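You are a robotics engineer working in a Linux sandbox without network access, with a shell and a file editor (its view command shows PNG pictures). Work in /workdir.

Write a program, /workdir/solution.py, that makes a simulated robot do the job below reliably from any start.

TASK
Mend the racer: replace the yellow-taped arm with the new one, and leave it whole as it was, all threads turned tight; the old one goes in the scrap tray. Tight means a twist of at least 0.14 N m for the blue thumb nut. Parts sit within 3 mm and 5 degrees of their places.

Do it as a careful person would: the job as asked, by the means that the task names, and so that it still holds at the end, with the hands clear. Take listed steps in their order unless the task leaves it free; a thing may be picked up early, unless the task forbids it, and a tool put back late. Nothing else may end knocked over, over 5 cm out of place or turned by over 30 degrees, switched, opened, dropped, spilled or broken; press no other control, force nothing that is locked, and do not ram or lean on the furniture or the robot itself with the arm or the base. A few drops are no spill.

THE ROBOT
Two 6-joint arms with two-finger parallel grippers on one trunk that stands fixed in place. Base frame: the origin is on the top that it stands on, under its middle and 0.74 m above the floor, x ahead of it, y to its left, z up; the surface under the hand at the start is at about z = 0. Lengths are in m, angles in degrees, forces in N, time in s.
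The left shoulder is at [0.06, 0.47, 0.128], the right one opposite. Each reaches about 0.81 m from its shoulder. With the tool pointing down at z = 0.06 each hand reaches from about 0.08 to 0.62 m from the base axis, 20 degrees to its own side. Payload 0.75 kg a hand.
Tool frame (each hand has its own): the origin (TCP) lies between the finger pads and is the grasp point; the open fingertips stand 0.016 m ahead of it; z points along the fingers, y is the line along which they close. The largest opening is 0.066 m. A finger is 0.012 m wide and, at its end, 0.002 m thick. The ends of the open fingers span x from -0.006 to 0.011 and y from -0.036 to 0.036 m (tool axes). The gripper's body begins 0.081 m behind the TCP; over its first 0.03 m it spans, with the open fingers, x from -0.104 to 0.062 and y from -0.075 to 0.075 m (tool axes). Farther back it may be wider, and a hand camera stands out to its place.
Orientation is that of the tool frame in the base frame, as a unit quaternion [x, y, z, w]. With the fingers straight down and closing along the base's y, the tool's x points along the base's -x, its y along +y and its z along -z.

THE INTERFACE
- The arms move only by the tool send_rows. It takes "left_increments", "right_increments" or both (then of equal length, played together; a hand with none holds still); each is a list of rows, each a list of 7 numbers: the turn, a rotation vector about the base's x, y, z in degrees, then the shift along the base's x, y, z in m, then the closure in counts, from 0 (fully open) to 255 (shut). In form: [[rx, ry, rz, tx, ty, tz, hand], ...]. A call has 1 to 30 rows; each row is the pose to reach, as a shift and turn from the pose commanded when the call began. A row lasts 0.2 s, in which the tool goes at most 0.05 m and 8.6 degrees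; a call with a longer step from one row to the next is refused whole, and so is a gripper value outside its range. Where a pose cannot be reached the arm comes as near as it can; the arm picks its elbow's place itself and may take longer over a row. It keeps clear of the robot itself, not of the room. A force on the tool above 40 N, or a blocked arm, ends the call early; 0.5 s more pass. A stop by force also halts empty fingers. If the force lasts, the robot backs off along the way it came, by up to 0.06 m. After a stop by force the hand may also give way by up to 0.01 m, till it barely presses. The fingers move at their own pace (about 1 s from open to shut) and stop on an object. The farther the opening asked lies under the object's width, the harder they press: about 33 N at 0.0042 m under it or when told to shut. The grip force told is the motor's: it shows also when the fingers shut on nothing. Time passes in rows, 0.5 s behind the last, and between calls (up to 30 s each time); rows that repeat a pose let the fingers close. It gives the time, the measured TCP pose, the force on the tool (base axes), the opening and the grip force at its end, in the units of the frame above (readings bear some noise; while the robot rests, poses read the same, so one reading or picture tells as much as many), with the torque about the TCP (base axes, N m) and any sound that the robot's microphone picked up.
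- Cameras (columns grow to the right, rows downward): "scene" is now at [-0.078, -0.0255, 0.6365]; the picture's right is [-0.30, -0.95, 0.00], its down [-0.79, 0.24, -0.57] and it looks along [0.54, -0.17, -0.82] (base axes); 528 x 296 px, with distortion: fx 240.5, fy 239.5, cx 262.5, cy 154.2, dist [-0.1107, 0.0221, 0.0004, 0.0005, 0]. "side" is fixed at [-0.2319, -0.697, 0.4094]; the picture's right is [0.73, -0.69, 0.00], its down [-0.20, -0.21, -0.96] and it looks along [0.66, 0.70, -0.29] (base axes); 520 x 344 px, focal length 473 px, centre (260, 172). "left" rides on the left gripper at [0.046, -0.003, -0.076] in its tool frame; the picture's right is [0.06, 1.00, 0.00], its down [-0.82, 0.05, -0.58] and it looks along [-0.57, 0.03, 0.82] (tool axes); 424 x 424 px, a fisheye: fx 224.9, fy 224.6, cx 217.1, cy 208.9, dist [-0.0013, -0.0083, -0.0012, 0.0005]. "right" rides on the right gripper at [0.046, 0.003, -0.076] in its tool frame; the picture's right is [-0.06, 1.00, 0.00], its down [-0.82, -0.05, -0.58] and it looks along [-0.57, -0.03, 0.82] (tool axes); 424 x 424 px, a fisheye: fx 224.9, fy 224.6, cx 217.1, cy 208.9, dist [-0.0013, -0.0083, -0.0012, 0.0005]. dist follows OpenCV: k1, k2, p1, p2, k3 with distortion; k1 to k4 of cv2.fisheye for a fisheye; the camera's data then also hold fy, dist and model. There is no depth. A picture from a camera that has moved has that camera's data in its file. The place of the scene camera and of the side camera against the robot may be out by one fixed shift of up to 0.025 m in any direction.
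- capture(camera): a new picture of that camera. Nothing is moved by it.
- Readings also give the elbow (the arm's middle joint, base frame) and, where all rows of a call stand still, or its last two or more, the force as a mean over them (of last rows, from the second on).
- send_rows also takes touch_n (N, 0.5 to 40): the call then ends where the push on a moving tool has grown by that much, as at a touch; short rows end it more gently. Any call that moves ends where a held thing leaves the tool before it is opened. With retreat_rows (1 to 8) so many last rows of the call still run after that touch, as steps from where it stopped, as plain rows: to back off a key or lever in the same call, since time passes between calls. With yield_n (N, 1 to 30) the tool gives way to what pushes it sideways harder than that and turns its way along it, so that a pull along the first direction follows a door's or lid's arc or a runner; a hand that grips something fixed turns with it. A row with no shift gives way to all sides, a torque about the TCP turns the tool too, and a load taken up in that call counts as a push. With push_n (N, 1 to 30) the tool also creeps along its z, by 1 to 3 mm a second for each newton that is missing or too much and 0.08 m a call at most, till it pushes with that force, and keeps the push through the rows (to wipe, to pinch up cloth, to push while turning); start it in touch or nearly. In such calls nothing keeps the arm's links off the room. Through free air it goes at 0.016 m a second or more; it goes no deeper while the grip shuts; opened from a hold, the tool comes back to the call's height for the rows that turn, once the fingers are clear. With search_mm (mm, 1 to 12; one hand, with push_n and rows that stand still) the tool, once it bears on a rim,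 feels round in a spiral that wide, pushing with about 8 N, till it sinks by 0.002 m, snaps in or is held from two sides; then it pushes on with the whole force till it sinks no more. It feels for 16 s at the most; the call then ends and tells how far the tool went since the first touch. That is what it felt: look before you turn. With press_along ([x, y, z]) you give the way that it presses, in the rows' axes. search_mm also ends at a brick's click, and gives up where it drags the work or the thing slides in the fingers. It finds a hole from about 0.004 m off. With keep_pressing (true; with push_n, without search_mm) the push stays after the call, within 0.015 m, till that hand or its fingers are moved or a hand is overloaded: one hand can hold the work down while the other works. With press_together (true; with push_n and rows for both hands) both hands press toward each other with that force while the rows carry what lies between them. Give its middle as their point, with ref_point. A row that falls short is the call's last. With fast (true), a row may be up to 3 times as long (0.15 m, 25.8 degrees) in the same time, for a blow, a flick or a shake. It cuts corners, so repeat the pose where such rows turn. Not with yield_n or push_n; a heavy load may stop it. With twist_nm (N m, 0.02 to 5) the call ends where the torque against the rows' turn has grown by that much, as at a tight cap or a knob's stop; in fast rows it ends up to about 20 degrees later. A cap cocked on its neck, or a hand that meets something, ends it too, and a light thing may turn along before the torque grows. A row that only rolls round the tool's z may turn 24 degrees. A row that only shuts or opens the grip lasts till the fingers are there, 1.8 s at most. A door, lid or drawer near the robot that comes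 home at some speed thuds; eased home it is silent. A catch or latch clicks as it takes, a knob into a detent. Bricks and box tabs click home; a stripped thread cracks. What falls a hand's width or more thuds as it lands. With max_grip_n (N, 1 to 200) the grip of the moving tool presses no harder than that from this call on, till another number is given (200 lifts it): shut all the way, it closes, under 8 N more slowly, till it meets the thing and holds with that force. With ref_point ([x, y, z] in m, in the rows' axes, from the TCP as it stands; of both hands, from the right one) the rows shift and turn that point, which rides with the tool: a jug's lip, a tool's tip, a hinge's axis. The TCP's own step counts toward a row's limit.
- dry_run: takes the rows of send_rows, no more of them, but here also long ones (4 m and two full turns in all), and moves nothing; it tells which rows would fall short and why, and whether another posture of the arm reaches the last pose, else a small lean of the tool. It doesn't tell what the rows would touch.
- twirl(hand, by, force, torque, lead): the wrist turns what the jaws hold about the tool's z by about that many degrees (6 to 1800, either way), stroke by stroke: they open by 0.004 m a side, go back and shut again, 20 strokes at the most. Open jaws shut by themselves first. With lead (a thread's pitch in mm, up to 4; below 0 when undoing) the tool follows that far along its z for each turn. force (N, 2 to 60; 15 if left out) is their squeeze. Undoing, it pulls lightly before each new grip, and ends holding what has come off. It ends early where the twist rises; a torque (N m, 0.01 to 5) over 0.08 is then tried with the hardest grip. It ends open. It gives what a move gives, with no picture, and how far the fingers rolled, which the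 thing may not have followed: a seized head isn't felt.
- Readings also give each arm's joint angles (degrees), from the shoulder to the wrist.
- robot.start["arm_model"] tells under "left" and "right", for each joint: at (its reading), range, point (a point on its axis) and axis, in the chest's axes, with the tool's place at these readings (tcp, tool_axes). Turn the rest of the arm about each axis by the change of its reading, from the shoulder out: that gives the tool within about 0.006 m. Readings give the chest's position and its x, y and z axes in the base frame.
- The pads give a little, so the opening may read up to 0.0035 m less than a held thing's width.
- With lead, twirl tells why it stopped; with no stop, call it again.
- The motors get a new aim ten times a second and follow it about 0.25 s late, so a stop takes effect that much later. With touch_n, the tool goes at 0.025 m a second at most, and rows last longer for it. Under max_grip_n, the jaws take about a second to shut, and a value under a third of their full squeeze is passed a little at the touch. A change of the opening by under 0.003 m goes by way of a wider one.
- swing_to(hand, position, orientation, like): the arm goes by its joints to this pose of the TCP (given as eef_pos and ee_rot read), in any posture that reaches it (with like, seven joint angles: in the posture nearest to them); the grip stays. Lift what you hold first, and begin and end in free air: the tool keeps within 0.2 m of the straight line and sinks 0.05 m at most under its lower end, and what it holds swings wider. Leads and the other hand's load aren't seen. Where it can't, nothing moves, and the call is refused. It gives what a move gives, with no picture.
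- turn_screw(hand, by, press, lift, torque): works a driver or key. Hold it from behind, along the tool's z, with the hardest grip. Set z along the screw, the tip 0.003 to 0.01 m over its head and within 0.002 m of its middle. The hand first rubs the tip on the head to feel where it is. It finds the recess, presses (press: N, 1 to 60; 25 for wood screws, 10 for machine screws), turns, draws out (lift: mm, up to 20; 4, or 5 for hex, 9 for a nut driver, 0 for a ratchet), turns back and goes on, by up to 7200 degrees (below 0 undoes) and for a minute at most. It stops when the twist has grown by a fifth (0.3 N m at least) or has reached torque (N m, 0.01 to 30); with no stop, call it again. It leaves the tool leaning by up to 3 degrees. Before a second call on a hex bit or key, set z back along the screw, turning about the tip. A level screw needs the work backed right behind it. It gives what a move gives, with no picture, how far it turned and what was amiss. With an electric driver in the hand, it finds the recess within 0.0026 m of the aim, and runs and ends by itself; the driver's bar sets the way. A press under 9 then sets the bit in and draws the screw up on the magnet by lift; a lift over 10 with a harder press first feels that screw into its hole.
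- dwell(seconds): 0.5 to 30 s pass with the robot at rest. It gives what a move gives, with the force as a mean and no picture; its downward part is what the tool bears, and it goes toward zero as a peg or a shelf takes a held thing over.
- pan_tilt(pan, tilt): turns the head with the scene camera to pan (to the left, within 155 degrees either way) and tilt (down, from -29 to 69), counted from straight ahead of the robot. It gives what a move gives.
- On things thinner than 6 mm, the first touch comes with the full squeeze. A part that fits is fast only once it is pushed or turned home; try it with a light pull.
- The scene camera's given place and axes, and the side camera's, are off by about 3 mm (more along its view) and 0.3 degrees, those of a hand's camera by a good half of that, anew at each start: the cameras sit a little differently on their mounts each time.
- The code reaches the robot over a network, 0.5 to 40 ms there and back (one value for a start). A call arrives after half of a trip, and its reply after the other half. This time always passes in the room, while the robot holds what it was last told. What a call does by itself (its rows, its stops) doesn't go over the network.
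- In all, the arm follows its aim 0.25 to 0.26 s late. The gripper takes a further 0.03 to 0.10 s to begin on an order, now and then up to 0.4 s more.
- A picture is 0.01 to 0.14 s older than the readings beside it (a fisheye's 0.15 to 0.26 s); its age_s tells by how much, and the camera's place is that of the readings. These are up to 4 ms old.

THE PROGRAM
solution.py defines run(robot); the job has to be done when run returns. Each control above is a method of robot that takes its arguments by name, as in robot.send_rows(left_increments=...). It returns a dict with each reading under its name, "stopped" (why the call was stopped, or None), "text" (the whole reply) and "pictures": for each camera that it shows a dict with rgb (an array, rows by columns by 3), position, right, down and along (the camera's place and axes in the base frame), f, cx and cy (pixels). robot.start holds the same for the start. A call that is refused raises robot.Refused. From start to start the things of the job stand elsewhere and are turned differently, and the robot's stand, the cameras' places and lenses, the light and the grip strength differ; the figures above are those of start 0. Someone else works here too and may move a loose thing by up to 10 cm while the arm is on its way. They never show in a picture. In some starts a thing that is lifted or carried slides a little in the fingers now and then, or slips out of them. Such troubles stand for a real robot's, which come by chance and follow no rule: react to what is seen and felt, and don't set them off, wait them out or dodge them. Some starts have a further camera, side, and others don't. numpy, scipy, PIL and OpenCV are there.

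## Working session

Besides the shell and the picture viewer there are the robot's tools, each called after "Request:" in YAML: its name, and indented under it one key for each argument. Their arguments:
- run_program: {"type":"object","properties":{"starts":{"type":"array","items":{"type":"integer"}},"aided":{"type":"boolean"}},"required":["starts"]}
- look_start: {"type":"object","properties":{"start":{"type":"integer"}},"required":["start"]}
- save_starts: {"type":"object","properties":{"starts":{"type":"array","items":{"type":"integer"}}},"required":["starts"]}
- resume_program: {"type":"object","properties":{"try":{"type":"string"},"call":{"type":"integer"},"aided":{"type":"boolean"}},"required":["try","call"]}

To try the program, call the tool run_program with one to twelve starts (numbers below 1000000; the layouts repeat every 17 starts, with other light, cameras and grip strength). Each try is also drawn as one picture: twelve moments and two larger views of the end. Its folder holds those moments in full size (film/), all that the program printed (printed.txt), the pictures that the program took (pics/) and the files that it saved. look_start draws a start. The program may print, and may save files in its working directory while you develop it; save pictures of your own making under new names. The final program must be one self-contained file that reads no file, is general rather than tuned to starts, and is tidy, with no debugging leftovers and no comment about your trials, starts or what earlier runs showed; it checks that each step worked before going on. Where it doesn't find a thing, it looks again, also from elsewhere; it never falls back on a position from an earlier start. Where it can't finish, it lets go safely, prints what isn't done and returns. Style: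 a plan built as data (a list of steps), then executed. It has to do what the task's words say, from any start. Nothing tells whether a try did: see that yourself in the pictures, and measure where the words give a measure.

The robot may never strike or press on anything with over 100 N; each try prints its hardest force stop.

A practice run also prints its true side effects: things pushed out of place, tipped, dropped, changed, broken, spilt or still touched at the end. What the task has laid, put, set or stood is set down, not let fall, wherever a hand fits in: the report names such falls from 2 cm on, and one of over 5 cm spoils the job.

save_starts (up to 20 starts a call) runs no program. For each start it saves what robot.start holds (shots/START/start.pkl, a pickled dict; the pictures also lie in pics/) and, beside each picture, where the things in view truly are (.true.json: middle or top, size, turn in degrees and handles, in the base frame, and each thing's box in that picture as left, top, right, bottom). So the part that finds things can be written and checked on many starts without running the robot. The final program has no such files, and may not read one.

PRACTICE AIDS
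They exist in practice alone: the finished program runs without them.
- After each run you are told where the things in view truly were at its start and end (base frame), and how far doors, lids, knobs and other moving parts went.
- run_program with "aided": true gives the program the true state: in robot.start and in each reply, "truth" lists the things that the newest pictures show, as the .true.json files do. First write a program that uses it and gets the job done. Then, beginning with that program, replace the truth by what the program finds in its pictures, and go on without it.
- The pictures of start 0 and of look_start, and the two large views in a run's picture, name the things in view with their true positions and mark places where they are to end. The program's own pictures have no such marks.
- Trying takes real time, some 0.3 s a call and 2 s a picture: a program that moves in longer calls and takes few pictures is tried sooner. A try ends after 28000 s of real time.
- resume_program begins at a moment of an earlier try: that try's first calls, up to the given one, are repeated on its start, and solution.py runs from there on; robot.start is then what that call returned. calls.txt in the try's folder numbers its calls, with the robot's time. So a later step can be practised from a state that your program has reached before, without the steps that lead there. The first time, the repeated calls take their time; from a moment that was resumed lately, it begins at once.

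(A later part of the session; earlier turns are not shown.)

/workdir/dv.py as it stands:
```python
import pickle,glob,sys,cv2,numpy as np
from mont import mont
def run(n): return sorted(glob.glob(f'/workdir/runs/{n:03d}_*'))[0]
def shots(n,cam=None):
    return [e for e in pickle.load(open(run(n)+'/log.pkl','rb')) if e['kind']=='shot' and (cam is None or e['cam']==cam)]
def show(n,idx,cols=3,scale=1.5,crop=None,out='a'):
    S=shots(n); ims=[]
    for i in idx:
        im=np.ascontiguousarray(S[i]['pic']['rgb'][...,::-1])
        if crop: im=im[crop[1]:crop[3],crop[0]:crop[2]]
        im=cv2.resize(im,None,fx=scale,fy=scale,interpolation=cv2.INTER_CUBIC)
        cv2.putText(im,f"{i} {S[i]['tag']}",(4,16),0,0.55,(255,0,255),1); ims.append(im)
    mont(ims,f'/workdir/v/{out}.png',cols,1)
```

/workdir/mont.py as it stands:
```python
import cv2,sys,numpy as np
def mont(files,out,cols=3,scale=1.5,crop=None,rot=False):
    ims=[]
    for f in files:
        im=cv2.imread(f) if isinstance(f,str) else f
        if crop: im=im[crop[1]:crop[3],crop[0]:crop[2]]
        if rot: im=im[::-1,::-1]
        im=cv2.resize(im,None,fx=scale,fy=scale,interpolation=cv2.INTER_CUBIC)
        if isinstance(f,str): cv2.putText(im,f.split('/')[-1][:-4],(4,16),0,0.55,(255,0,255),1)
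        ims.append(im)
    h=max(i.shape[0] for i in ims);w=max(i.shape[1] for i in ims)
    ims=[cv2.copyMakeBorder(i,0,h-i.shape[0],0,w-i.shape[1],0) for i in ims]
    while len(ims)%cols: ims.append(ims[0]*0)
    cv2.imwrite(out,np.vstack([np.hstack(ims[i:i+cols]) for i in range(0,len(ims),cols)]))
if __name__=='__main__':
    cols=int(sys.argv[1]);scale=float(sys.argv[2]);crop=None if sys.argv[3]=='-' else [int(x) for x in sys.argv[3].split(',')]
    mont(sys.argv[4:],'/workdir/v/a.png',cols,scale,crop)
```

```bash
cd /workdir; python3 -c "
from dv import *
show(5,[5,7,9,15],2,2.6,[70,20,370,270])
for t in shots(5)[5]['truth']:
    if 'nut' in t['name']: print(t)
"
```

```text
{'name': 'blue thumb nut', 'centre': [0.286, -0.126, 0.044], 'size': [0.022, 0.021, 0.014], 'yaw': -90.0, 'tilt': 0, 'foot_top_z': [0.037, 0.051]}
{'name': 'blue thumb nut', 'centre': [0.374, -0.125, 0.044], 'size': [0.022, 0.021, 0.014], 'yaw': -90.0, 'tilt': 0, 'foot_top_z': [0.037, 0.051]}
```

View /workdir/v/a.png

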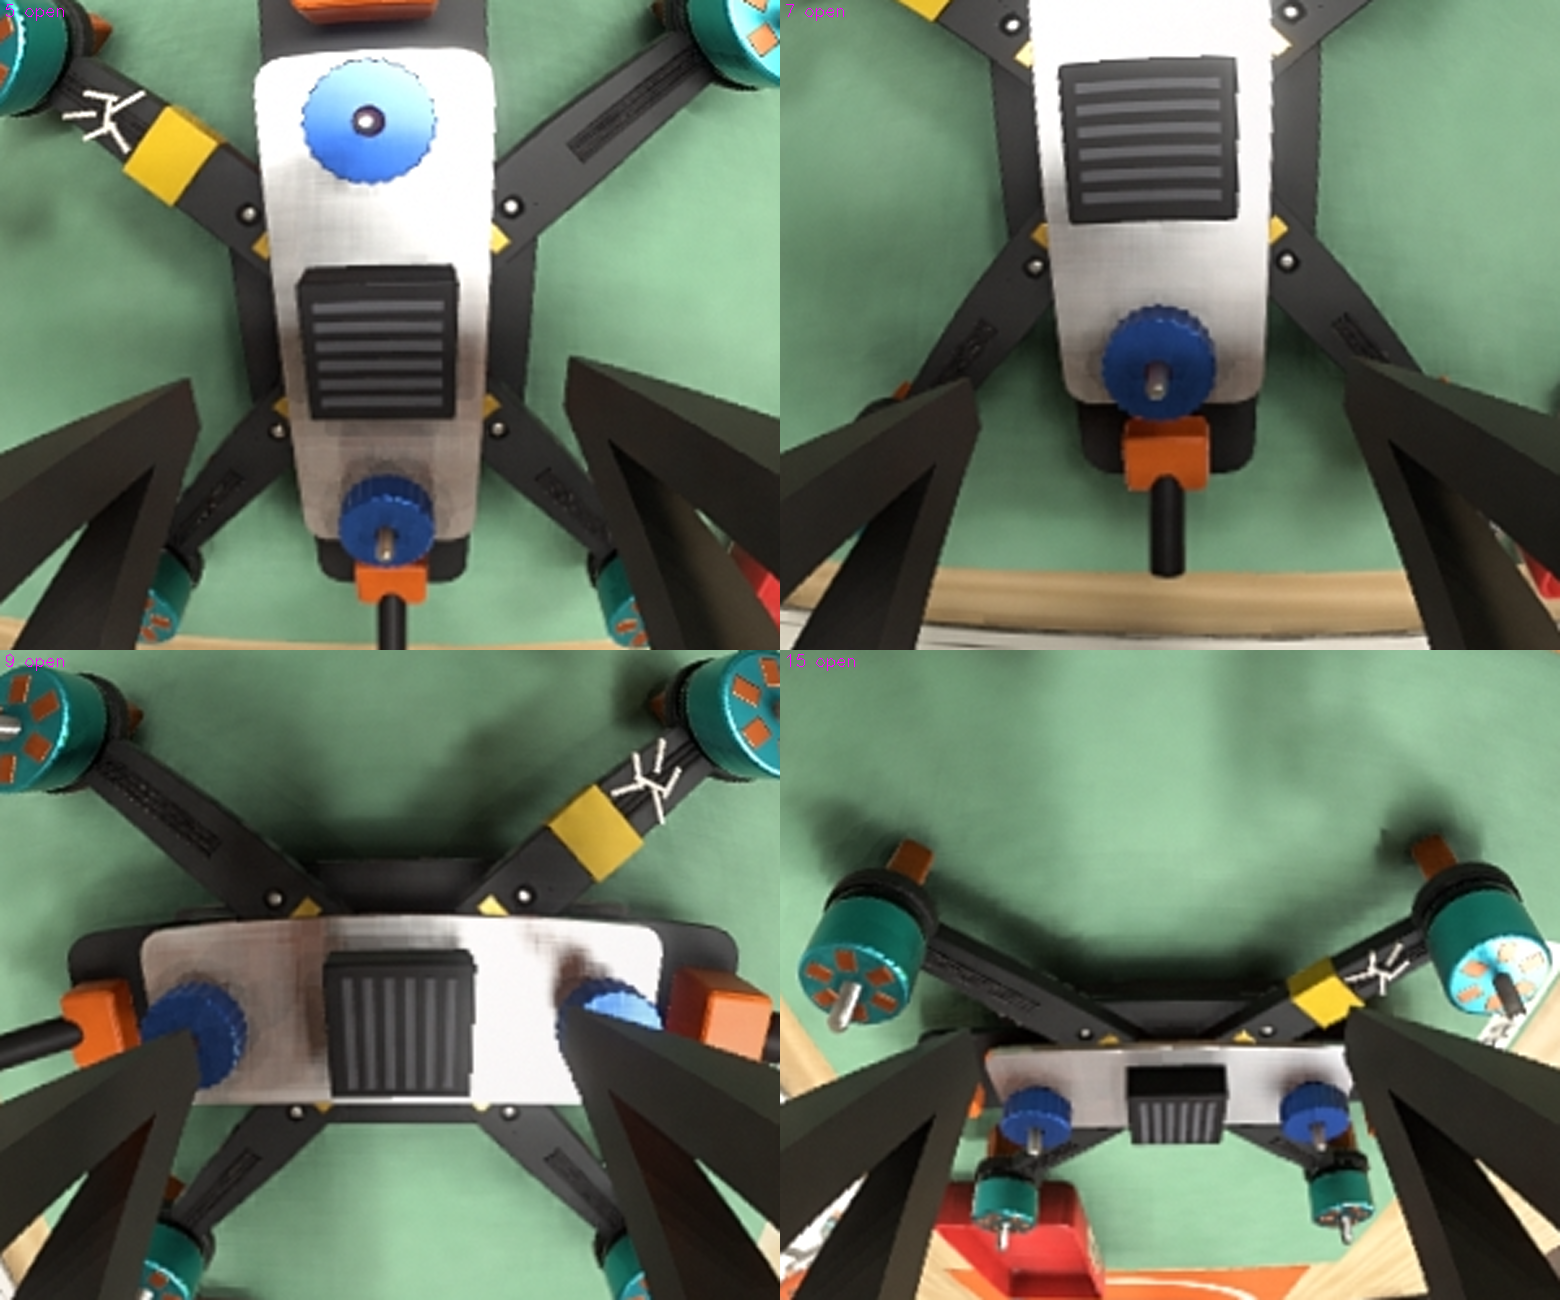

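```bash
cd /workdir; cat > geo.py <<'E'
import cv2
import numpy as np
from scipy.spatial.transform import Rotation


def turn(axis, degrees):
    T = np.eye(4)
    T[:3, :3] = Rotation.from_euler(axis, degrees, degrees=True).as_matrix()
    return T


def shift(x=0.0, y=0.0, z=0.0):
    T = np.eye(4)
    T[:3, 3] = x, y, z
    return T


def inv(T):
    out = np.eye(4)
    out[:3, :3] = T[:3, :3].T
    out[:3, 3] = -T[:3, :3].T @ T[:3, 3]
    return out


def carry(T, points):
    return np.asarray(points, float) @ T[:3, :3].T + T[:3, 3]


def step(v):
    """The pose with shift v[:3] and rotation vector v[3:] (degrees)."""
    T = shift(*v[:3])
    T[:3, :3] = Rotation.from_rotvec(v[3:], degrees=True).as_matrix()
    return T


def unstep(T):
    return np.r_[T[:3, 3], Rotation.from_matrix(T[:3, :3]).as_rotvec(degrees=True)]


def unit(v):
    return v / (np.linalg.norm(v, axis=-1, keepdims=True) + 1e-12)


class Lens:
    """Maps between pixels and directions in a camera's own frame."""

    def __init__(self, pic):
        self.f = np.array([pic["f"], pic.get("fy", pic["f"])], float)
        self.c = np.array([pic["cx"], pic["cy"]], float)
        self.size = np.array(pic["rgb"].shape[1::-1])
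        self.fisheye = pic.get("model") == "fisheye"
        k = np.r_[pic.get("dist", []), np.zeros(5)]
        self.angle = a = np.linspace(0, 1.5 if self.fisheye else 1.1, 2000)
        if self.fisheye:
            self.radius = a * (1 + k[0] * a**2 + k[1] * a**4 + k[2] * a**6 + k[3] * a**8)
        else:
            r = np.tan(a)
            self.radius = np.maximum.accumulate(r * (1 + k[0] * r**2 + k[1] * r**4 + k[4] * r**6))

    def pixels(self, p):
        rho = np.hypot(p[..., 0], p[..., 1]) + 1e-12
        r = np.interp(np.arctan2(rho, p[..., 2]), self.angle, self.radius, right=9.0)
        return p[..., :2] * (r / rho)[..., None] * self.f + self.c

    def rays(self, uv):
        d = (np.asarray(uv, float) - self.c) / self.f
        r = np.hypot(d[..., 0], d[..., 1]) + 1e-12
        a = np.interp(r, self.radius, self.angle)
        return np.concatenate([d * (np.sin(a) / r)[..., None], np.cos(a)[..., None]], -1)

    def sees(self, uv, margin=3):
        ok = np.all((uv > margin) & (uv < self.size - 1 - margin), -1)
        if self.fisheye:
            ok &= np.linalg.norm(uv - self.c, axis=-1) < 238 - margin
        return ok


def disc(radius, n=24):
    a = (np.arange(n) + 0.5) * 2 * np.pi / n
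    return radius / np.cos(np.pi / n / 1.3) * np.c_[np.cos(a), np.sin(a)]


def rect(x0, x1, width, corner=0.0):
    """Outline from x0 to x1, centred in y, with rounded corners."""
    a = np.radians(np.linspace(0, 90, 5) if corner else [0.0])
    w = width / 2 - corner
    centres = [(x1 - corner, w), (x0 + corner, w), (x0 + corner, -w), (x1 - corner, -w)]
    return np.vstack([c + corner * np.c_[np.cos(a + k * np.pi / 2), np.sin(a + k * np.pi / 2)]
                      for k, c in enumerate(np.array(centres))])


class Solid:
    """A convex body through outlines stacked along z; rings are (z, outline)."""

    def __init__(self, stuff, rings, at=np.eye(4), traced=True):
        self.stuff, self.traced = stuff, traced
        v = carry(at, np.array([np.c_[o, np.full(len(o), z)] for z, o in rings]))
        m, n = v.shape[:2]
        nxt = np.roll(v, -1, 1)
        side = unit(np.cross(nxt[1:] - v[:-1], v[1:] - nxt[:-1]))
        up = np.tile(at[:3, 2], (1, n, 1))
        bands = np.concatenate([-up, side, up])
        self.normals = np.vstack([side.reshape(-1, 3), -at[:3, 2], at[:3, 2]])
        self.offsets = (v.reshape(-1, 3) @ self.normals.T).max(0)
        self.corners = v.reshape(-1, 3)
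        self.centre = (self.corners.max(0) + self.corners.min(0)) / 2
        self.radius = np.linalg.norm(self.corners - self.centre, axis=1).max()
        rims = np.stack([v, nxt, bands[:-1], bands[1:]], 2).reshape(-1, 4, 3)
        seams = np.stack([v[:-1], v[1:], side, np.roll(side, 1, 1)], 2).reshape(-1, 4, 3)
        self.edges = np.vstack([rims, seams])

    def hit(self, eye, rays):
        """Distance along each ray to the body, inf where it misses."""
        out = np.full(len(rays), np.inf)
        c = self.centre - eye
        near = np.flatnonzero(c @ c - np.maximum(rays @ c, 0) ** 2 < self.radius**2)
        if len(near):
            slope = rays[near] @ self.normals.T
            t = (self.offsets - self.normals @ eye) / np.where(slope == 0, 1e-12, slope)
            enter = np.where(slope < 0, t, 0).max(1)
            leave = np.where(slope >= 0, t, np.inf).min(1)
            out[near] = np.where((enter < leave) & (enter > 0), enter, np.inf)
        return out


def prism(stuff, outline, z0, z1, at=np.eye(4), traced=True):
    return Solid(stuff, [(z0, outline), (z1, outline)], at, traced)
E
cat > model0.py <<'E'
from geo import *
P0=dict(
 a_r0=16.1,a_w0=16,a_r1=48,a_w1=16,a_w2=12.5,a_z0=28,a_z1=34,m_r=103,d_rad=15,b_rad=12,b_z0=38,bell=13.5,b_z1=54,s_rad=2.5,s_z=66,
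 c_r0=6.3,c_r1=11.3,c_w=3.8,g_r0=26.2,g_r1=29.8,g_w=10,h1=22,h2=34,h_rad=2.5,f_r0=98,f_r1=110,f_w=10,f_r0b=102,f_r1b=112,f_wb=8,
 t_r0=48,t_r1=62,t_w=17,t_z1=36,t_z0=27.5,
 cn_l=62,cn_w=44,cn_c=9,cn_z0=37,cn_z1=64,cn_f=5,cn_l2=62,cn_w2=44,v_w=24,v_t=2.6,v_x0=12,v_dx=8,
 p_l=58,p_w=44,p_c=6,p_z0=34,p_z1=37,k_l=14,k_w=28,k_z=48,r_t=2,r_w=23,r_dx=4,
 n_x=44,n_r=10.8,n_z0=41,n_z1=51,n_r0=6,n_h=3,st_r=2.2,st_z=57,
 bp_x0=-86,bp_x1=86,bp_w=44,bp_c=8,bp_z0=25,bq_l=33,bq_w=66,bq_c=5,
 cb_x0=-84,cb_x1=-64,cb_w=22,cb_z=50,cl_x=-94,cl_r=6,cl_z=40,tb_x0=64,tb_x1=80,tb_w=20,tb_z=40,an_x=74,an_z=40,an_a=50,an_l=32,an_r=4,
 pin_r=1.8,pin_z=33.5,bt_x0=-50,bt_x1=50,bt_w=36)
class NS:
    def __init__(s,d): s.__dict__.update(d)
def arm(p,at=np.eye(4),taped=False):
    m=at@shift(p.m_r)
    S=[prism('dark',np.array([(p.a_r0,-p.a_w0/2),(p.a_r1,-p.a_w1/2),(92,-p.a_w2/2),(92,p.a_w2/2),(p.a_r1,p.a_w1/2),(p.a_r0,p.a_w0/2)]),p.a_z0,p.a_z1,at),
       prism('dark',disc(p.d_rad),p.a_z0,p.a_z1,m),prism('dark',disc(p.b_rad),p.a_z1,p.b_z0,m),
       prism('teal',disc(p.bell),p.b_z0,p.b_z1,m),prism('steel',disc(p.s_rad,10),p.b_z1,p.s_z,m),
       Solid('orange',[(9,rect(p.f_r0b,p.f_r1b,p.f_wb)),(p.a_z0,rect(p.f_r0,p.f_r1,p.f_w))],at),
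       prism('yellow',rect(p.g_r0,p.g_r1,p.g_w),p.a_z1,p.a_z1+.1,at)]
    S+=[prism('copper',rect(p.c_r0,p.c_r1,p.c_w),p.b_z1,p.b_z1+.1,m@turn('z',60*k)) for k in range(6)]
    if taped: S+=[prism('yellow',rect(p.t_r0,p.t_r1,p.t_w),p.t_z0,p.t_z1,at),prism('any',rect(p.t_r1+1,82,17),34,36,at,False)]
    return S
def canopy(p):
    rings=[(p.cn_z0,rect(-p.cn_l,p.cn_l,p.cn_w,p.cn_c))]
    for a in np.radians([0,30,60,90]):
        d=p.cn_f*(1-np.cos(a)); rings.append((p.cn_z1-p.cn_f*(1-np.sin(a)),rect(-p.cn_l2+d,p.cn_l2-d,p.cn_w2-2*d,max(.5,p.cn_c-d))))
    return [Solid('orange',rings)]+[prism('dark',rect(-p.v_t/2,p.v_t/2,p.v_w),p.cn_z1,p.cn_z1+.1,shift(s*(p.v_x0+k*p.v_dx))) for s in(-1,1) for k in range(3)]
def plate(p):
    return [prism('silver',rect(-p.p_l,p.p_l,p.p_w,p.p_c),p.p_z0,p.p_z1),prism('dark',rect(-p.k_l,p.k_l,p.k_w),p.p_z1,p.k_z)]+[prism('rib',rect(-p.r_t/2,p.r_t/2,p.r_w),p.k_z,p.k_z+.3,shift((k-2.5)*p.r_dx)) for k in range(6)]
def nut(p,at=np.eye(4)):
    return [prism('blue',disc(p.n_r),p.n_z0,p.n_z1,at),prism('blue',disc(p.n_r0,12),37,p.n_z0,at)]
def body(p):
    S=[prism('dark',rect(p.bp_x0,p.bp_x1,p.bp_w,p.bp_c),p.bp_z0,p.a_z0),prism('dark',rect(-p.bq_l,p.bq_l,p.bq_w,p.bq_c),p.bp_z0,p.a_z0),
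       prism('dark',rect(p.bt_x0,p.bt_x1,p.bt_w),9,p.bp_z0,traced=False),
       prism('orange',rect(p.cb_x0,p.cb_x1,p.cb_w),p.a_z0,p.cb_z),prism('dark',disc(p.cl_r,12),p.cl_x,p.cb_x0,shift(z=p.cl_z)@turn('y',90)),
       prism('orange',rect(p.tb_x0,p.tb_x1,p.tb_w),p.a_z0,p.tb_z),prism('dark',disc(p.an_r,12),0,p.an_l,shift(p.an_x,0,p.an_z)@turn('y',p.an_a))]
    S+=[prism('steel',disc(p.st_r,10),p.a_z0,p.st_z,shift(s*p.n_x)) for s in(-1,1)]
    return S
def drone(P,state):
    p=NS(P); S=body(p)
    for a in (45,135,-45): S+=arm(p,turn('z',a))
    if 'o' in state: S+=arm(p,turn('z',-135),True)
    if 'w' in state: S+=arm(p,turn('z',-135))
    if 'c' in state: S+=canopy(p)
    if 'p' in state: S+=plate(p)
    if '1' in state: S+=nut(p,shift(-p.n_x))
    if '2' in state: S+=nut(p,shift(p.n_x))
    return S
E
python3 -c "
from dv import *
S=shots(5)
im=np.median([s['pic']['rgb'] for s in S[3:]],0).astype(np.uint8)[...,::-1]
mx=np.max([s['pic']['rgb'] for s in S[3:]+shots(4)[:10]],0).astype(np.uint8)[...,::-1]
mont([np.clip(im.astype(int)*2,0,255).astype(np.uint8),np.ascontiguousarray(mx)],'v/a.png',2,2)
m=(mx.max(2)>25).astype(np.uint8)
c=max(cv2.findContours(m,0,1)[0],key=len)[:,0]
c=c[(c.min(1)>2)&(c.max(1)<421)&(c[:,1]<150)]
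r=np.hypot(c[:,0]-217.1,c[:,1]-208.9); print(r.min(),r.max())
A=np.c_[c*2,np.ones(len(c))];x=np.linalg.lstsq(A,(c**2).sum(1))[0];print(x[:2],np.sqrt(x[2]+x[0]**2+x[1]**2))
"
```

```text
247.70308839414983 249.15300519961625
[217.00642067 210.47070964] 249.30819010538409
```

View /workdir/v/a.png

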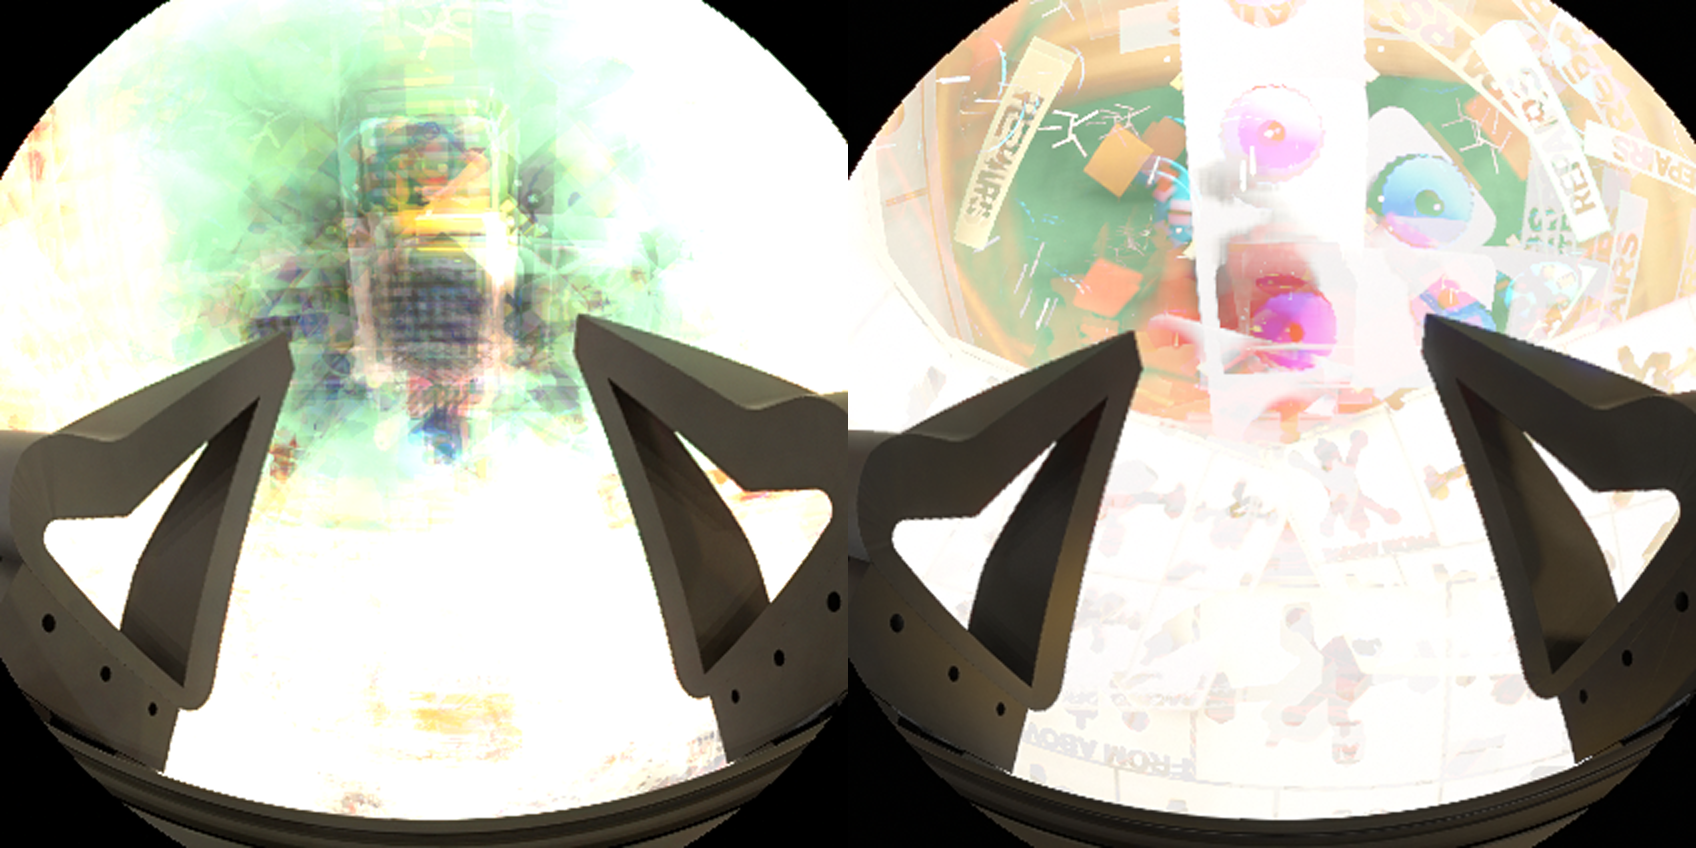

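```bash
cd /workdir; cat > t1.py <<'E'
from dv import *
from geo import *
S=shots(5)
def Tread(o,h='right'):
    T=shift(*np.array(o[h+'_eef_pos'])*1000);T[:3,:3]=Rotation.from_quat(o[h+'_ee_rot']).as_matrix();return T
def Tcam(p):
    T=shift(*np.array(p['position'])*1000);T[:3,:3]=Rotation.from_matrix(np.c_[p['right'],p['down'],p['along']]).as_matrix();return T
M=np.array([unstep(inv(Tread(s['o']))@Tcam(s['pic'])) for s in S]); print(M.mean(0),M.std(0))
for k in [1,2,3]:
    d=pickle.load(open(f'shots/{k}/start.pkl','rb'))
    print([unstep(inv(Tread(d,h))@Tcam(d['pictures'][h])).round(2) for h in('left','right')])
M=step(M.mean(0)); L=Lens(S[0]['pic'])
for uv,y in [((142,166),-33),((147,184),-33),((288,157),33),((287,178),33),((104,348),-33),((343,340),33),((126,270),-33),((315,260),33)]:
    r=M[:3,:3]@L.rays(uv); t=(y-M[1,3])/r[1]; print(uv,(M[:3,3]+t*r).round(1))
E
python3 t1.py; python3 - <<'E'
import sys; sys.path.insert(0,'/workdir')
import cv2,numpy as np
im=cv2.imread('/workdir/shots/3/pics/000_side.png'); im2=cv2.imread('/workdir/shots/0/pics/000_side.png')
a=cv2.resize(im2[50:150,180:300],None,fx=7,fy=7,interpolation=cv2.INTER_CUBIC)
cv2.imwrite('/workdir/v/a.png',np.clip(a*1.6,0,255))
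E
```

```text
[ 46.94261921   3.21291077 -78.09414876 -26.86176714 -28.54965572
  90.21223864] [0.9616092  0.76374723 0.27520554 0.04506503 0.04317369 0.03416151]
[array([ 45.53,  -3.11, -75.53, -27.85, -26.37,  83.65]), array([ 46.33,   4.1 , -77.51, -26.63, -28.45,  90.19])]
[array([ 45.74,  -2.1 , -75.61, -28.05, -26.43,  83.49]), array([ 47.27,   4.  , -78.19, -26.8 , -28.56,  90.22])]
[array([ 46.62,  -3.3 , -75.52, -28.06, -26.43,  83.44]), array([ 45.14,   2.8 , -77.72, -26.87, -28.52,  90.21])]
(142, 166) [  9.5 -33.   11.9]
(147, 184) [ -0.4 -33.   12.8]
(288, 157) [ 8.9 33.  14.3]
(287, 178) [-1.2 33.  12.8]
(104, 348) [-12.6 -33.  -60.2]
(343, 340) [ -9.2  33.  -60.9]
(126, 270) [-11.5 -33.  -30.2]
(315, 260) [ -9.2  33.  -30.9][ WARN:0@0.056] global loadsave.cpp:1063 imwrite_ Unsupported depth image for selected encoder is fallbacked to CV_8U.
```

View /workdir/v/a.png

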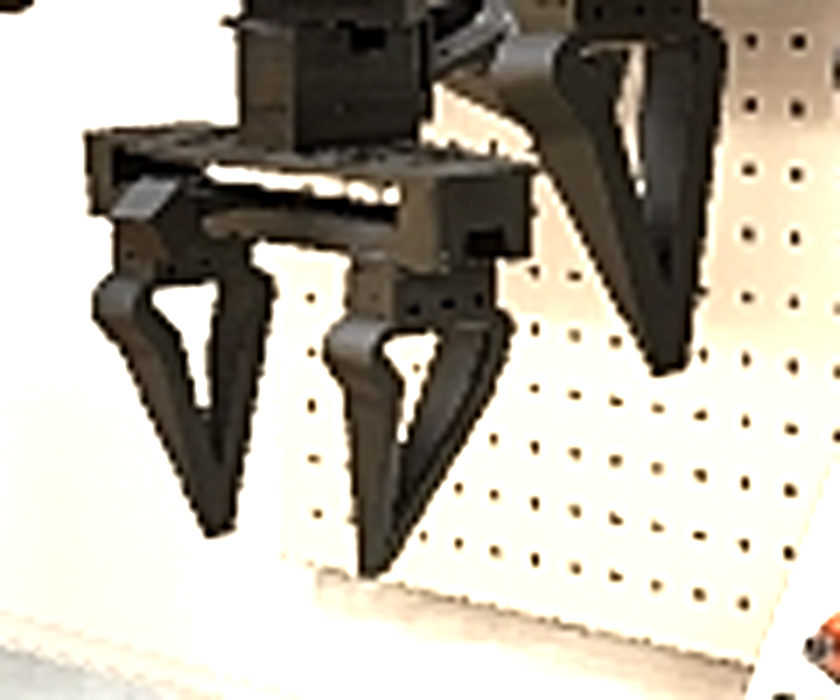

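```bash
cd /workdir; cat >> dv.py <<'E'
from geo import *
np.set_printoptions(precision=2,suppress=True,linewidth=180)
def Tread(o,h='right'):
    T=shift(*np.array(o[h+'_eef_pos'])*1000);T[:3,:3]=Rotation.from_quat(o[h+'_ee_rot']).as_matrix();return T
def Tcam(p):
    T=shift(*np.array(p['position'])*1000);T[:3,:3]=Rotation.from_matrix(np.c_[p['right'],p['down'],p['along']]).as_matrix();return T
def starts():
    import os
    return {int(k):pickle.load(open(f'/workdir/shots/{k}/start.pkl','rb')) for k in sorted(os.listdir('/workdir/shots'),key=int)}
E
cat > t1.py <<'E'
from dv import *
S=shots(5)
for s in S[3:14]:
    T=Tread(s['o']); print(unstep(inv(T)@Tcam(s['pic'])), Tcam(s['pic'])[:3,3]-carry(T,[46,3,-76]))
D=starts(); ims=[]
for k,d in D.items():
    im=d['pictures']['right']['rgb'][...,::-1]
    ims.append(np.hstack([im[150:200,125:160],im[150:200,275:310]]))
M=np.array([unstep(inv(Tread(d))@Tcam(d['pictures']['right'])) for d in D.values()]);print(M.mean(0),M.std(0))
M=np.array([unstep(inv(Tread(d,'left'))@Tcam(d['pictures']['left'])) for d in D.values()]);print(M.mean(0),M.std(0))
print(set((d['pictures']['right']['cx'],d['pictures']['right']['cy']) for d in D.values()))
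mont(ims[:24],'v/a.png',6,3.5)
E
python3 t1.py
```

```text
[ 47.69   2.46 -78.16 -26.86 -28.54  90.21] [-1.67 -0.51  2.19]
[ 48.11   2.9  -78.21 -26.94 -28.58  90.22] [-2.1  -0.1   2.22]
[ 47.79   2.7  -78.19 -26.83 -28.54  90.25] [-1.8  -0.3   2.18]
[ 47.96   2.8  -78.2  -26.83 -28.58  90.24] [-1.95 -0.2   2.21]
[ 47.83   2.75 -77.99 -26.86 -28.57  90.28] [-1.84 -0.26  1.99]
[ 47.62   3.4  -78.18 -26.87 -28.59  90.16] [-1.42 -0.87  2.18]
[ 46.47   4.15 -78.29 -26.8  -28.56  90.22] [-1.14 -0.48  2.29]
[ 46.79   4.49 -78.17 -26.88 -28.59  90.18] [-1.49 -0.79  2.17]
[ 46.49   4.07 -77.88 -26.84 -28.47  90.17] [-1.06 -0.49  1.88]
[ 44.87   2.88 -78.01 -26.89 -28.58  90.2 ] [-1.13  0.1   2.01]
[ 46.78   4.48 -78.03 -26.82 -28.56  90.2 ] [-1.5  -0.78  2.02]
[ 46.85   3.07 -78.32 -26.84 -28.53  90.21] [0.99 1.04 0.37 0.08 0.06 0.06]
[ 46.28  -2.54 -75.54 -28.04 -26.45  83.6 ] [0.62 0.66 0.17 0.09 0.07 0.07]
{(217.1, 208.9)}
```

View /workdir/v/a.png

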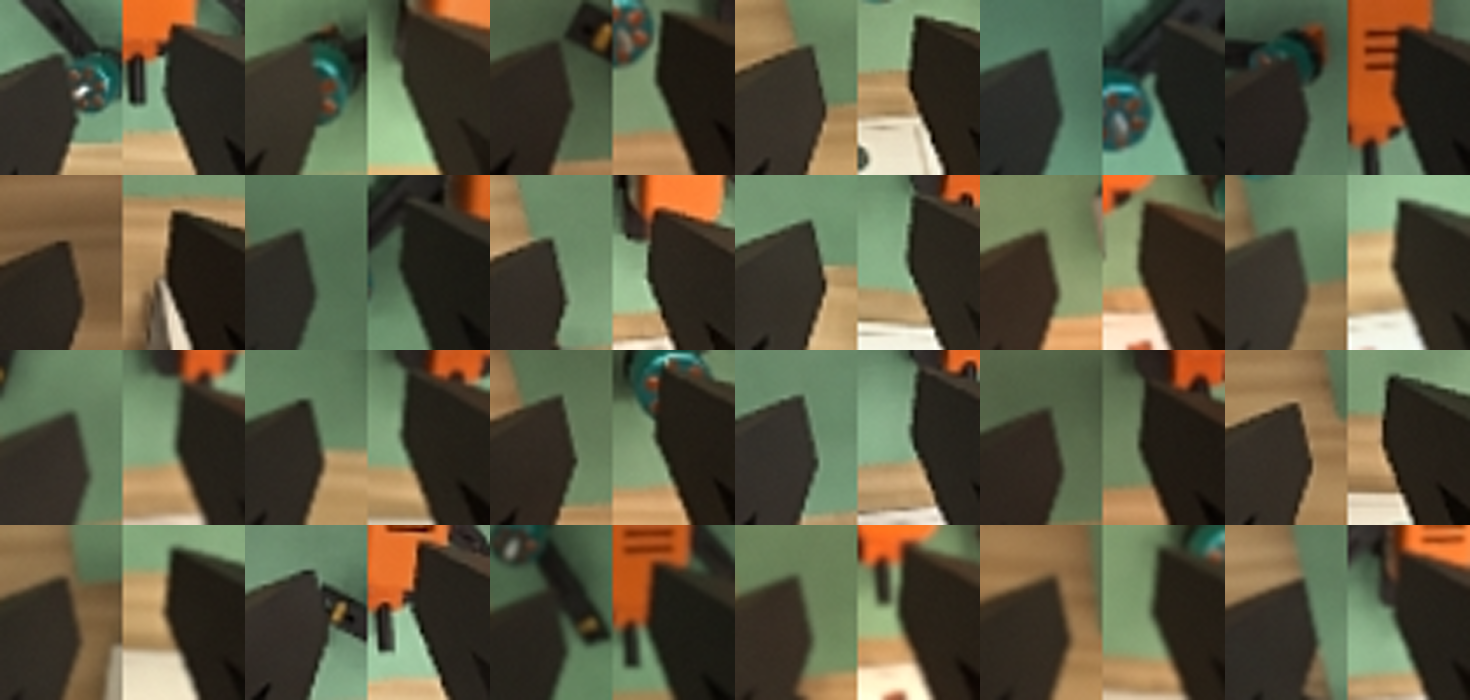

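```bash
cd /workdir; cat > trk0.py <<'E'
from dv import *
from model0 import *
from scipy.ndimage import map_coordinates
COL=dict(green=(115,160,120),dark=(50,48,47),orange=(215,110,45),teal=(25,130,130),copper=(175,100,55),steel=(170,165,160),yellow=(200,165,55),
 silver=(200,198,195),blue=(45,85,175),rib=(90,90,95),finger=(45,42,38),any=(0,0,0),hole=(15,15,15))
NAMES=list(COL); CV=np.array([COL[k] for k in NAMES],float)
MOUNT=step(np.array([46,3,-76,-26.84,-28.53,90.21]))
def fingers_occ(gap):
    S=[]
    for s in (1,-1):
        def o(x0,x1,t,y0=0):
            y=sorted([s*(gap/2+y0),s*(gap/2+t)]); return np.array([(x1,y[1]),(x0,y[1]),(x0,y[0]),(x1,y[0])])
        S.append(Solid('any',[(-60,o(-14,16,45,-1)),(-40,o(-14,16,42,-1)),(16.5,o(-2.5,12,4,-1))],traced=False))
        S.append(Solid('any',[(-80,o(-30,24,75,0)),(-42,o(-14,18,75,0))],traced=False))
    return S
def cast(scene,rays):
    best=np.full(len(rays),np.inf); who=np.full(len(rays),-1); k=0; stuff=np.zeros(len(rays),int)
    for S,T in scene:
        Ti=inv(T); r=rays@Ti[:3,:3].T
        for s in S:
            t=s.hit(Ti[:3,3],r); m=t<best; best[m]=t[m]; who[m]=k; stuff[m]=NAMES.index(s.stuff); k+=1
    return best,who,stuff
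def lines(L,scene,i,spacing=3.,rng=np.random.default_rng(0)):
    S,T=scene[i]; k0=sum(len(s) for s,_ in scene[:i]); eye=inv(T)[:3,3]
    E=np.vstack([s.edges for s in S]); own=np.concatenate([np.full(len(s.edges),k0+k if s.traced else -5) for k,s in enumerate(S)])
    v=E[:,0]-eye; sil=np.flatnonzero(((v*E[:,2]).sum(1)*(v*E[:,3]).sum(1)<0)&(own>=0))
    a,b=L.pixels(carry(T,E[sil,0])),L.pixels(carry(T,E[sil,1]))
    ln=np.minimum(np.linalg.norm(a-b,axis=1),300)/spacing; cum=np.r_[0,np.cumsum(ln)]
    u=np.arange(0.5,cum[-1]); j=np.searchsorted(cum,u)-1; fr=(u-cum[j])/ln[j]; e=sil[j]
    X=E[e,0]+fr[:,None]*(E[e,1]-E[e,0]); uv=L.pixels(carry(T,X))
    t=unit(L.pixels(carry(T,X+0.05*unit(E[e,1]-E[e,0])))-uv); n=np.c_[t[:,1],-t[:,0]]
    out=L.pixels(carry(T,X+0.05*unit(E[e,2]+E[e,3])))-uv; n*=np.sign((n*out).sum(1))[:,None]
    ok=L.sees(uv,5); X,uv,n,e,fr,t=X[ok],uv[ok],n[ok],e[ok],fr[ok],t[ok]
    offs=[(-1.2,0),(1.2,0),(-1,1.2),(-1,-1.2),(1.2,1.2),(1.2,-1.2),(2.5,0)]
    d,who,st=cast(scene,np.vstack([L.rays(uv+a*n+b*t) for a,b in offs])); who=who.reshape(len(offs),-1); st=st.reshape(len(offs),-1); d=d.reshape(len(offs),-1)
    ok=(who[0]==own[e])&(st[0]==st[2])&(st[0]==st[3])&(st[1]==st[4])&(st[1]==st[5])&(st[1]==st[6])&(st[1]!=NAMES.index('any'))&(d[1]>d[0]-3)
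    ok&=np.linalg.norm(CV[st[0]]-CV[st[1]],axis=1)>45
    return dict(X=X[ok],uv=uv[ok],n=n[ok],e=e[ok],fr=fr[ok],a=st[0][ok],b=st[1][ok])
def profile(img,uv,n,s):
    t=np.c_[-n[:,1],n[:,0]]; P=0
    for k in(-.8,0,.8):
        q=(uv[:,None]+s[None,:,None]*n[:,None]+k*t[:,None]).astype(np.float32)
        P=P+cv2.remap(img,q[...,0],q[...,1],cv2.INTER_CUBIC,borderMode=cv2.BORDER_REPLICATE)/3
    return P
def match(img,ln,R):
    s=np.arange(-R-1.5,R+1.51,.5); P=profile(img,ln['uv'],ln['n'],s)
    dc=CV[ln['a']]-CV[ln['b']]; mag=np.linalg.norm(dc,axis=1); G=P[:,:-4]-P[:,4:]; s=s[2:-2]
    g=(G*unit(dc)[:,None]).sum(2); cos=g/(np.linalg.norm(G,axis=2)+1e-6)
    c,l,r=g[:,1:-1],g[:,:-2],g[:,2:]; pk=(c>=l)&(c>r)&(c>10)
    pos=s[1:-1]+np.where(pk,.25*(l-r)/np.where(pk,l-2*c+r,1),0)
    w=np.where(pk,np.minimum(c/(0.4*mag[:,None]),1)*np.maximum(cos[:,1:-1],0)**2,0)
    return pos,w
def pick(pos,w,r,sig):
    sc=w*np.exp(-.5*((pos-r[:,None])/sig)**2); k=sc.argmax(1); i=np.arange(len(k))
    return pos[i,k],sc[i,k]
def jac(L,T,X,n):
    uv=L.pixels(carry(T,X))
    return np.stack([((L.pixels(carry(T@step(np.eye(6)[k]*.01),X))-uv)*n).sum(1)/.01 for k in range(6)],1),uv
def fit(L,img,scene,i,sched=((16,8),(10,4),(6,2),(4,1),(3,.7))):
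    S,T=scene[i]
    for R,sig in sched:
        scene[i]=(S,T); ln=lines(L,scene,i); pos,w=match(img,ln,R)
        for it in range(4):
            J,uv=jac(L,T,ln['X'],ln['n']); r=((uv-ln['uv'])*ln['n']).sum(1)
            p,sc=pick(pos,w,r,sig)
            d=np.linalg.solve(J.T@(J*sc[:,None])+np.eye(6)*sig**2*.3,J.T@(sc*(p-r))); T=T@step(d)
    scene[i]=(S,T); ln['res']=p-r; ln['sc']=sc
    return T,ln
def coarse(L,img,scene,i,R=30):
    S,T=scene[i]; ln=lines(L,scene,i,5); pos,w=match(img,ln,R); W=cv2.GaussianBlur(cv2.dilate(w,np.ones((1,5))),(13,1),3,sigmaY=0.01)
    g=np.arange(-R*.7,R*.7,1.5); D=np.array([(x,y) for x in g for y in g])
    k=np.clip(np.round((D@ln['n'].T+R)*2).astype(int),0,W.shape[1]-1); sc=W[np.arange(len(W))[None],k].sum(1); d=D[sc.argmax()]
    T=step(np.r_[0,0,0,np.degrees([-d[1]/225,d[0]/225]),0])@T; scene[i]=(S,T); return T
def draw(pic,lns,scale=3,crop=(0,0,424,424),name=''):
    im=cv2.resize(np.ascontiguousarray(pic['rgb'][...,::-1]),None,fx=scale,fy=scale,interpolation=cv2.INTER_CUBIC)
    for ln in lns:
        for k,uv in enumerate(ln['uv']):
            good='sc' not in ln or ln['sc'][k]>.15
            cv2.circle(im,tuple(np.round(((uv+.5)*scale-.5)*8).astype(int)),8,(0,255,255) if good else (255,0,255),-1,cv2.LINE_AA,3)
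    im=im[int(crop[1]*scale):int(crop[3]*scale),int(crop[0]*scale):int(crop[2]*scale)].copy()
    cv2.putText(im,name,(4,16),0,0.55,(255,0,255),1)
    return im
E
cat > t2.py <<'E'
from trk0 import *
import time
V=[]
for n,idx,st in [(4,range(11),'oc'),(5,range(4,19),'op12')]:
    S=shots(n)
    for i in idx: V.append(dict(id=f'{n}.{i}',pic=S[i]['pic'],o=S[i]['o'],state=st))
for k,o in enumerate(pickle.load(open(run(3)+'/log.pkl','rb'))):
    if 5<=k<17:
        p=o['pictures']['right']; V.append(dict(id=f'3.{k}',pic=p,o=None,state='oc'))
W=shift(330,-125,0); ims=[]
for v in V:
    t=time.time()
    L=Lens(v['pic']); img=v['pic']['rgb'].astype(np.float32)
    Tt=Tread(v['o']) if v['o'] else Tcam(v['pic'])@inv(step(np.array([46.85,3,-78.3,-26.84,-28.53,90.21])))
    v['Tt']=Tt; T=inv(Tt@MOUNT)@W
    scene=[(drone(P0,v['state']),T),(fingers_occ(66),inv(MOUNT))]
    coarse(L,img,scene,0)
    T,ln=fit(L,img,scene,0); v['T']=T
    Ttrue=W@inv(T)@inv(MOUNT); 
    print(v['id'],len(ln['sc']),round((ln['sc']>.15).mean(),2),Ttrue[:3,3]-Tt[:3,3],unstep(Ttrue@inv(Tt))[3:],round(time.time()-t,1))
    ims.append(draw(v['pic'],[ln],2,(20,0,404,290),v['id']))
pickle.dump(V,open('V.pkl','wb'))
mont([ims[i] for i in (0,3,9,11,16,22)],'v/a.png',2,1)
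E
python3 t2.py
```

```text
4.0 630 0.7 [3.55 6.35 2.66] [-1.16 -3.26  1.78] 0.3
4.1 524 0.69 [1.18 5.55 1.86] [-2.17 -2.44  2.03] 0.2
4.2 442 0.58 [-0.92  1.35 -3.5 ] [-2.16 -0.91  2.65] 0.2
4.3 467 0.7 [-3.68 -0.07 -6.39] [-1.96 -0.5   2.49] 0.2
4.4 454 0.56 [-4.   -2.35 -6.91] [-2.71 -0.96  1.85] 0.2
4.5 450 0.69 [-3.74 -0.67 -6.  ] [-2.1  -0.96  2.62] 0.2
4.6 494 0.63 [ 0.27  2.94 -0.33] [-1.77 -1.71  2.34] 0.2
4.7 615 0.73 [3.47 5.39 2.74] [-0.63 -3.4   1.96] 0.3
4.8 503 0.71 [3.59 4.33 3.72] [-1.24 -3.35  0.98] 0.2
4.9 714 0.75 [ 2.9   0.74 -2.25] [-2.91 -2.51  1.16] 0.3
4.10 762 0.68 [ 2.78  0.19 -2.48] [-2.94 -2.33  1.57] 0.4
5.4 908 0.86 [ 2.74  1.08 -2.23] [-2.74 -2.62  1.21] 0.3
5.5 956 0.84 [ 2.83  0.66 -2.1 ] [-2.54 -2.49  1.47] 0.3
5.6 946 0.8 [ 3.35  0.94 -2.36] [-2.47 -2.45  1.57] 0.3
5.7 697 0.81 [ 2.43  0.05 -2.21] [-1.75 -2.39  1.38] 0.2
5.8 1016 0.79 [ 2.48  0.73 -2.45] [-2.6  -2.47  1.54] 0.3
5.9 939 0.78 [ 2.49  0.09 -1.96] [-2.47 -2.21  1.5 ] 0.3
5.10 875 0.75 [ 2.41 -0.03 -2.41] [-2.11 -2.59  1.58] 0.3
5.11 779 0.69 [ 1.84  0.08 -2.18] [-2.76 -2.21  1.38] 0.3
5.12 1060 0.79 [ 2.72  0.18 -2.53] [-2.59 -1.99  1.44] 0.3
5.13 904 0.78 [ 2.19  0.05 -1.96] [-2.41 -2.3   1.38] 0.3
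5.14 476 0.63 [-3.1  -1.18 -6.88] [-3.17 -0.87  2.15] 0.2
5.15 543 0.78 [-3.5   0.52 -6.27] [-2.61 -0.76  2.36] 0.2
5.16 551 0.69 [ 1.39  4.03 -0.46] [-1.93 -2.36  2.41] 0.2
5.17 661 0.79 [3.83 6.53 2.84] [-0.87 -3.36  1.91] 0.2
5.18 523 0.74 [4.05 4.65 3.28] [-1.01 -3.49  1.11] 0.2
3.5 767 0.74 [ 4.19  0.62 -2.08] [-2.71 -2.4   1.24] 0.3
3.6 801 0.79 [ 4.58  0.43 -2.32] [-2.24 -2.51  1.48] 0.3
3.7 522 0.76 [ 3.11 -1.54 -1.5 ] [-1.12 -2.67  1.37] 0.2
3.8 674 0.77 [ 3.51  0.71 -0.84] [-2.92 -1.71  1.46] 0.3
3.9 767 0.76 [ 3.33 -0.64 -2.16] [-2.74 -2.28  1.32] 0.3
3.10 604 0.71 [ 3.64 -1.31 -1.85] [-2.6  -2.2   1.52] 0.3
3.11 753 0.69 [ 3.75  1.17 -1.04] [-4.64 -2.33  1.41] 0.3
3.12 843 0.73 [ 4.82 -1.17 -1.99] [-2.62 -2.34  1.3 ] 0.3
3.13 764 0.77 [ 3.6  -0.34 -2.25] [-2.7  -2.29  1.27] 0.3
3.14 774 0.74 [ 3.7   0.83 -1.88] [-2.75 -2.4   1.33] 0.3
3.15 753 0.78 [ 4.66  0.53 -2.04] [-2.68 -2.35  1.39] 0.3
3.16 785 0.79 [ 5.3   0.32 -2.08] [-2.75 -2.26  1.3 ] 0.3
```

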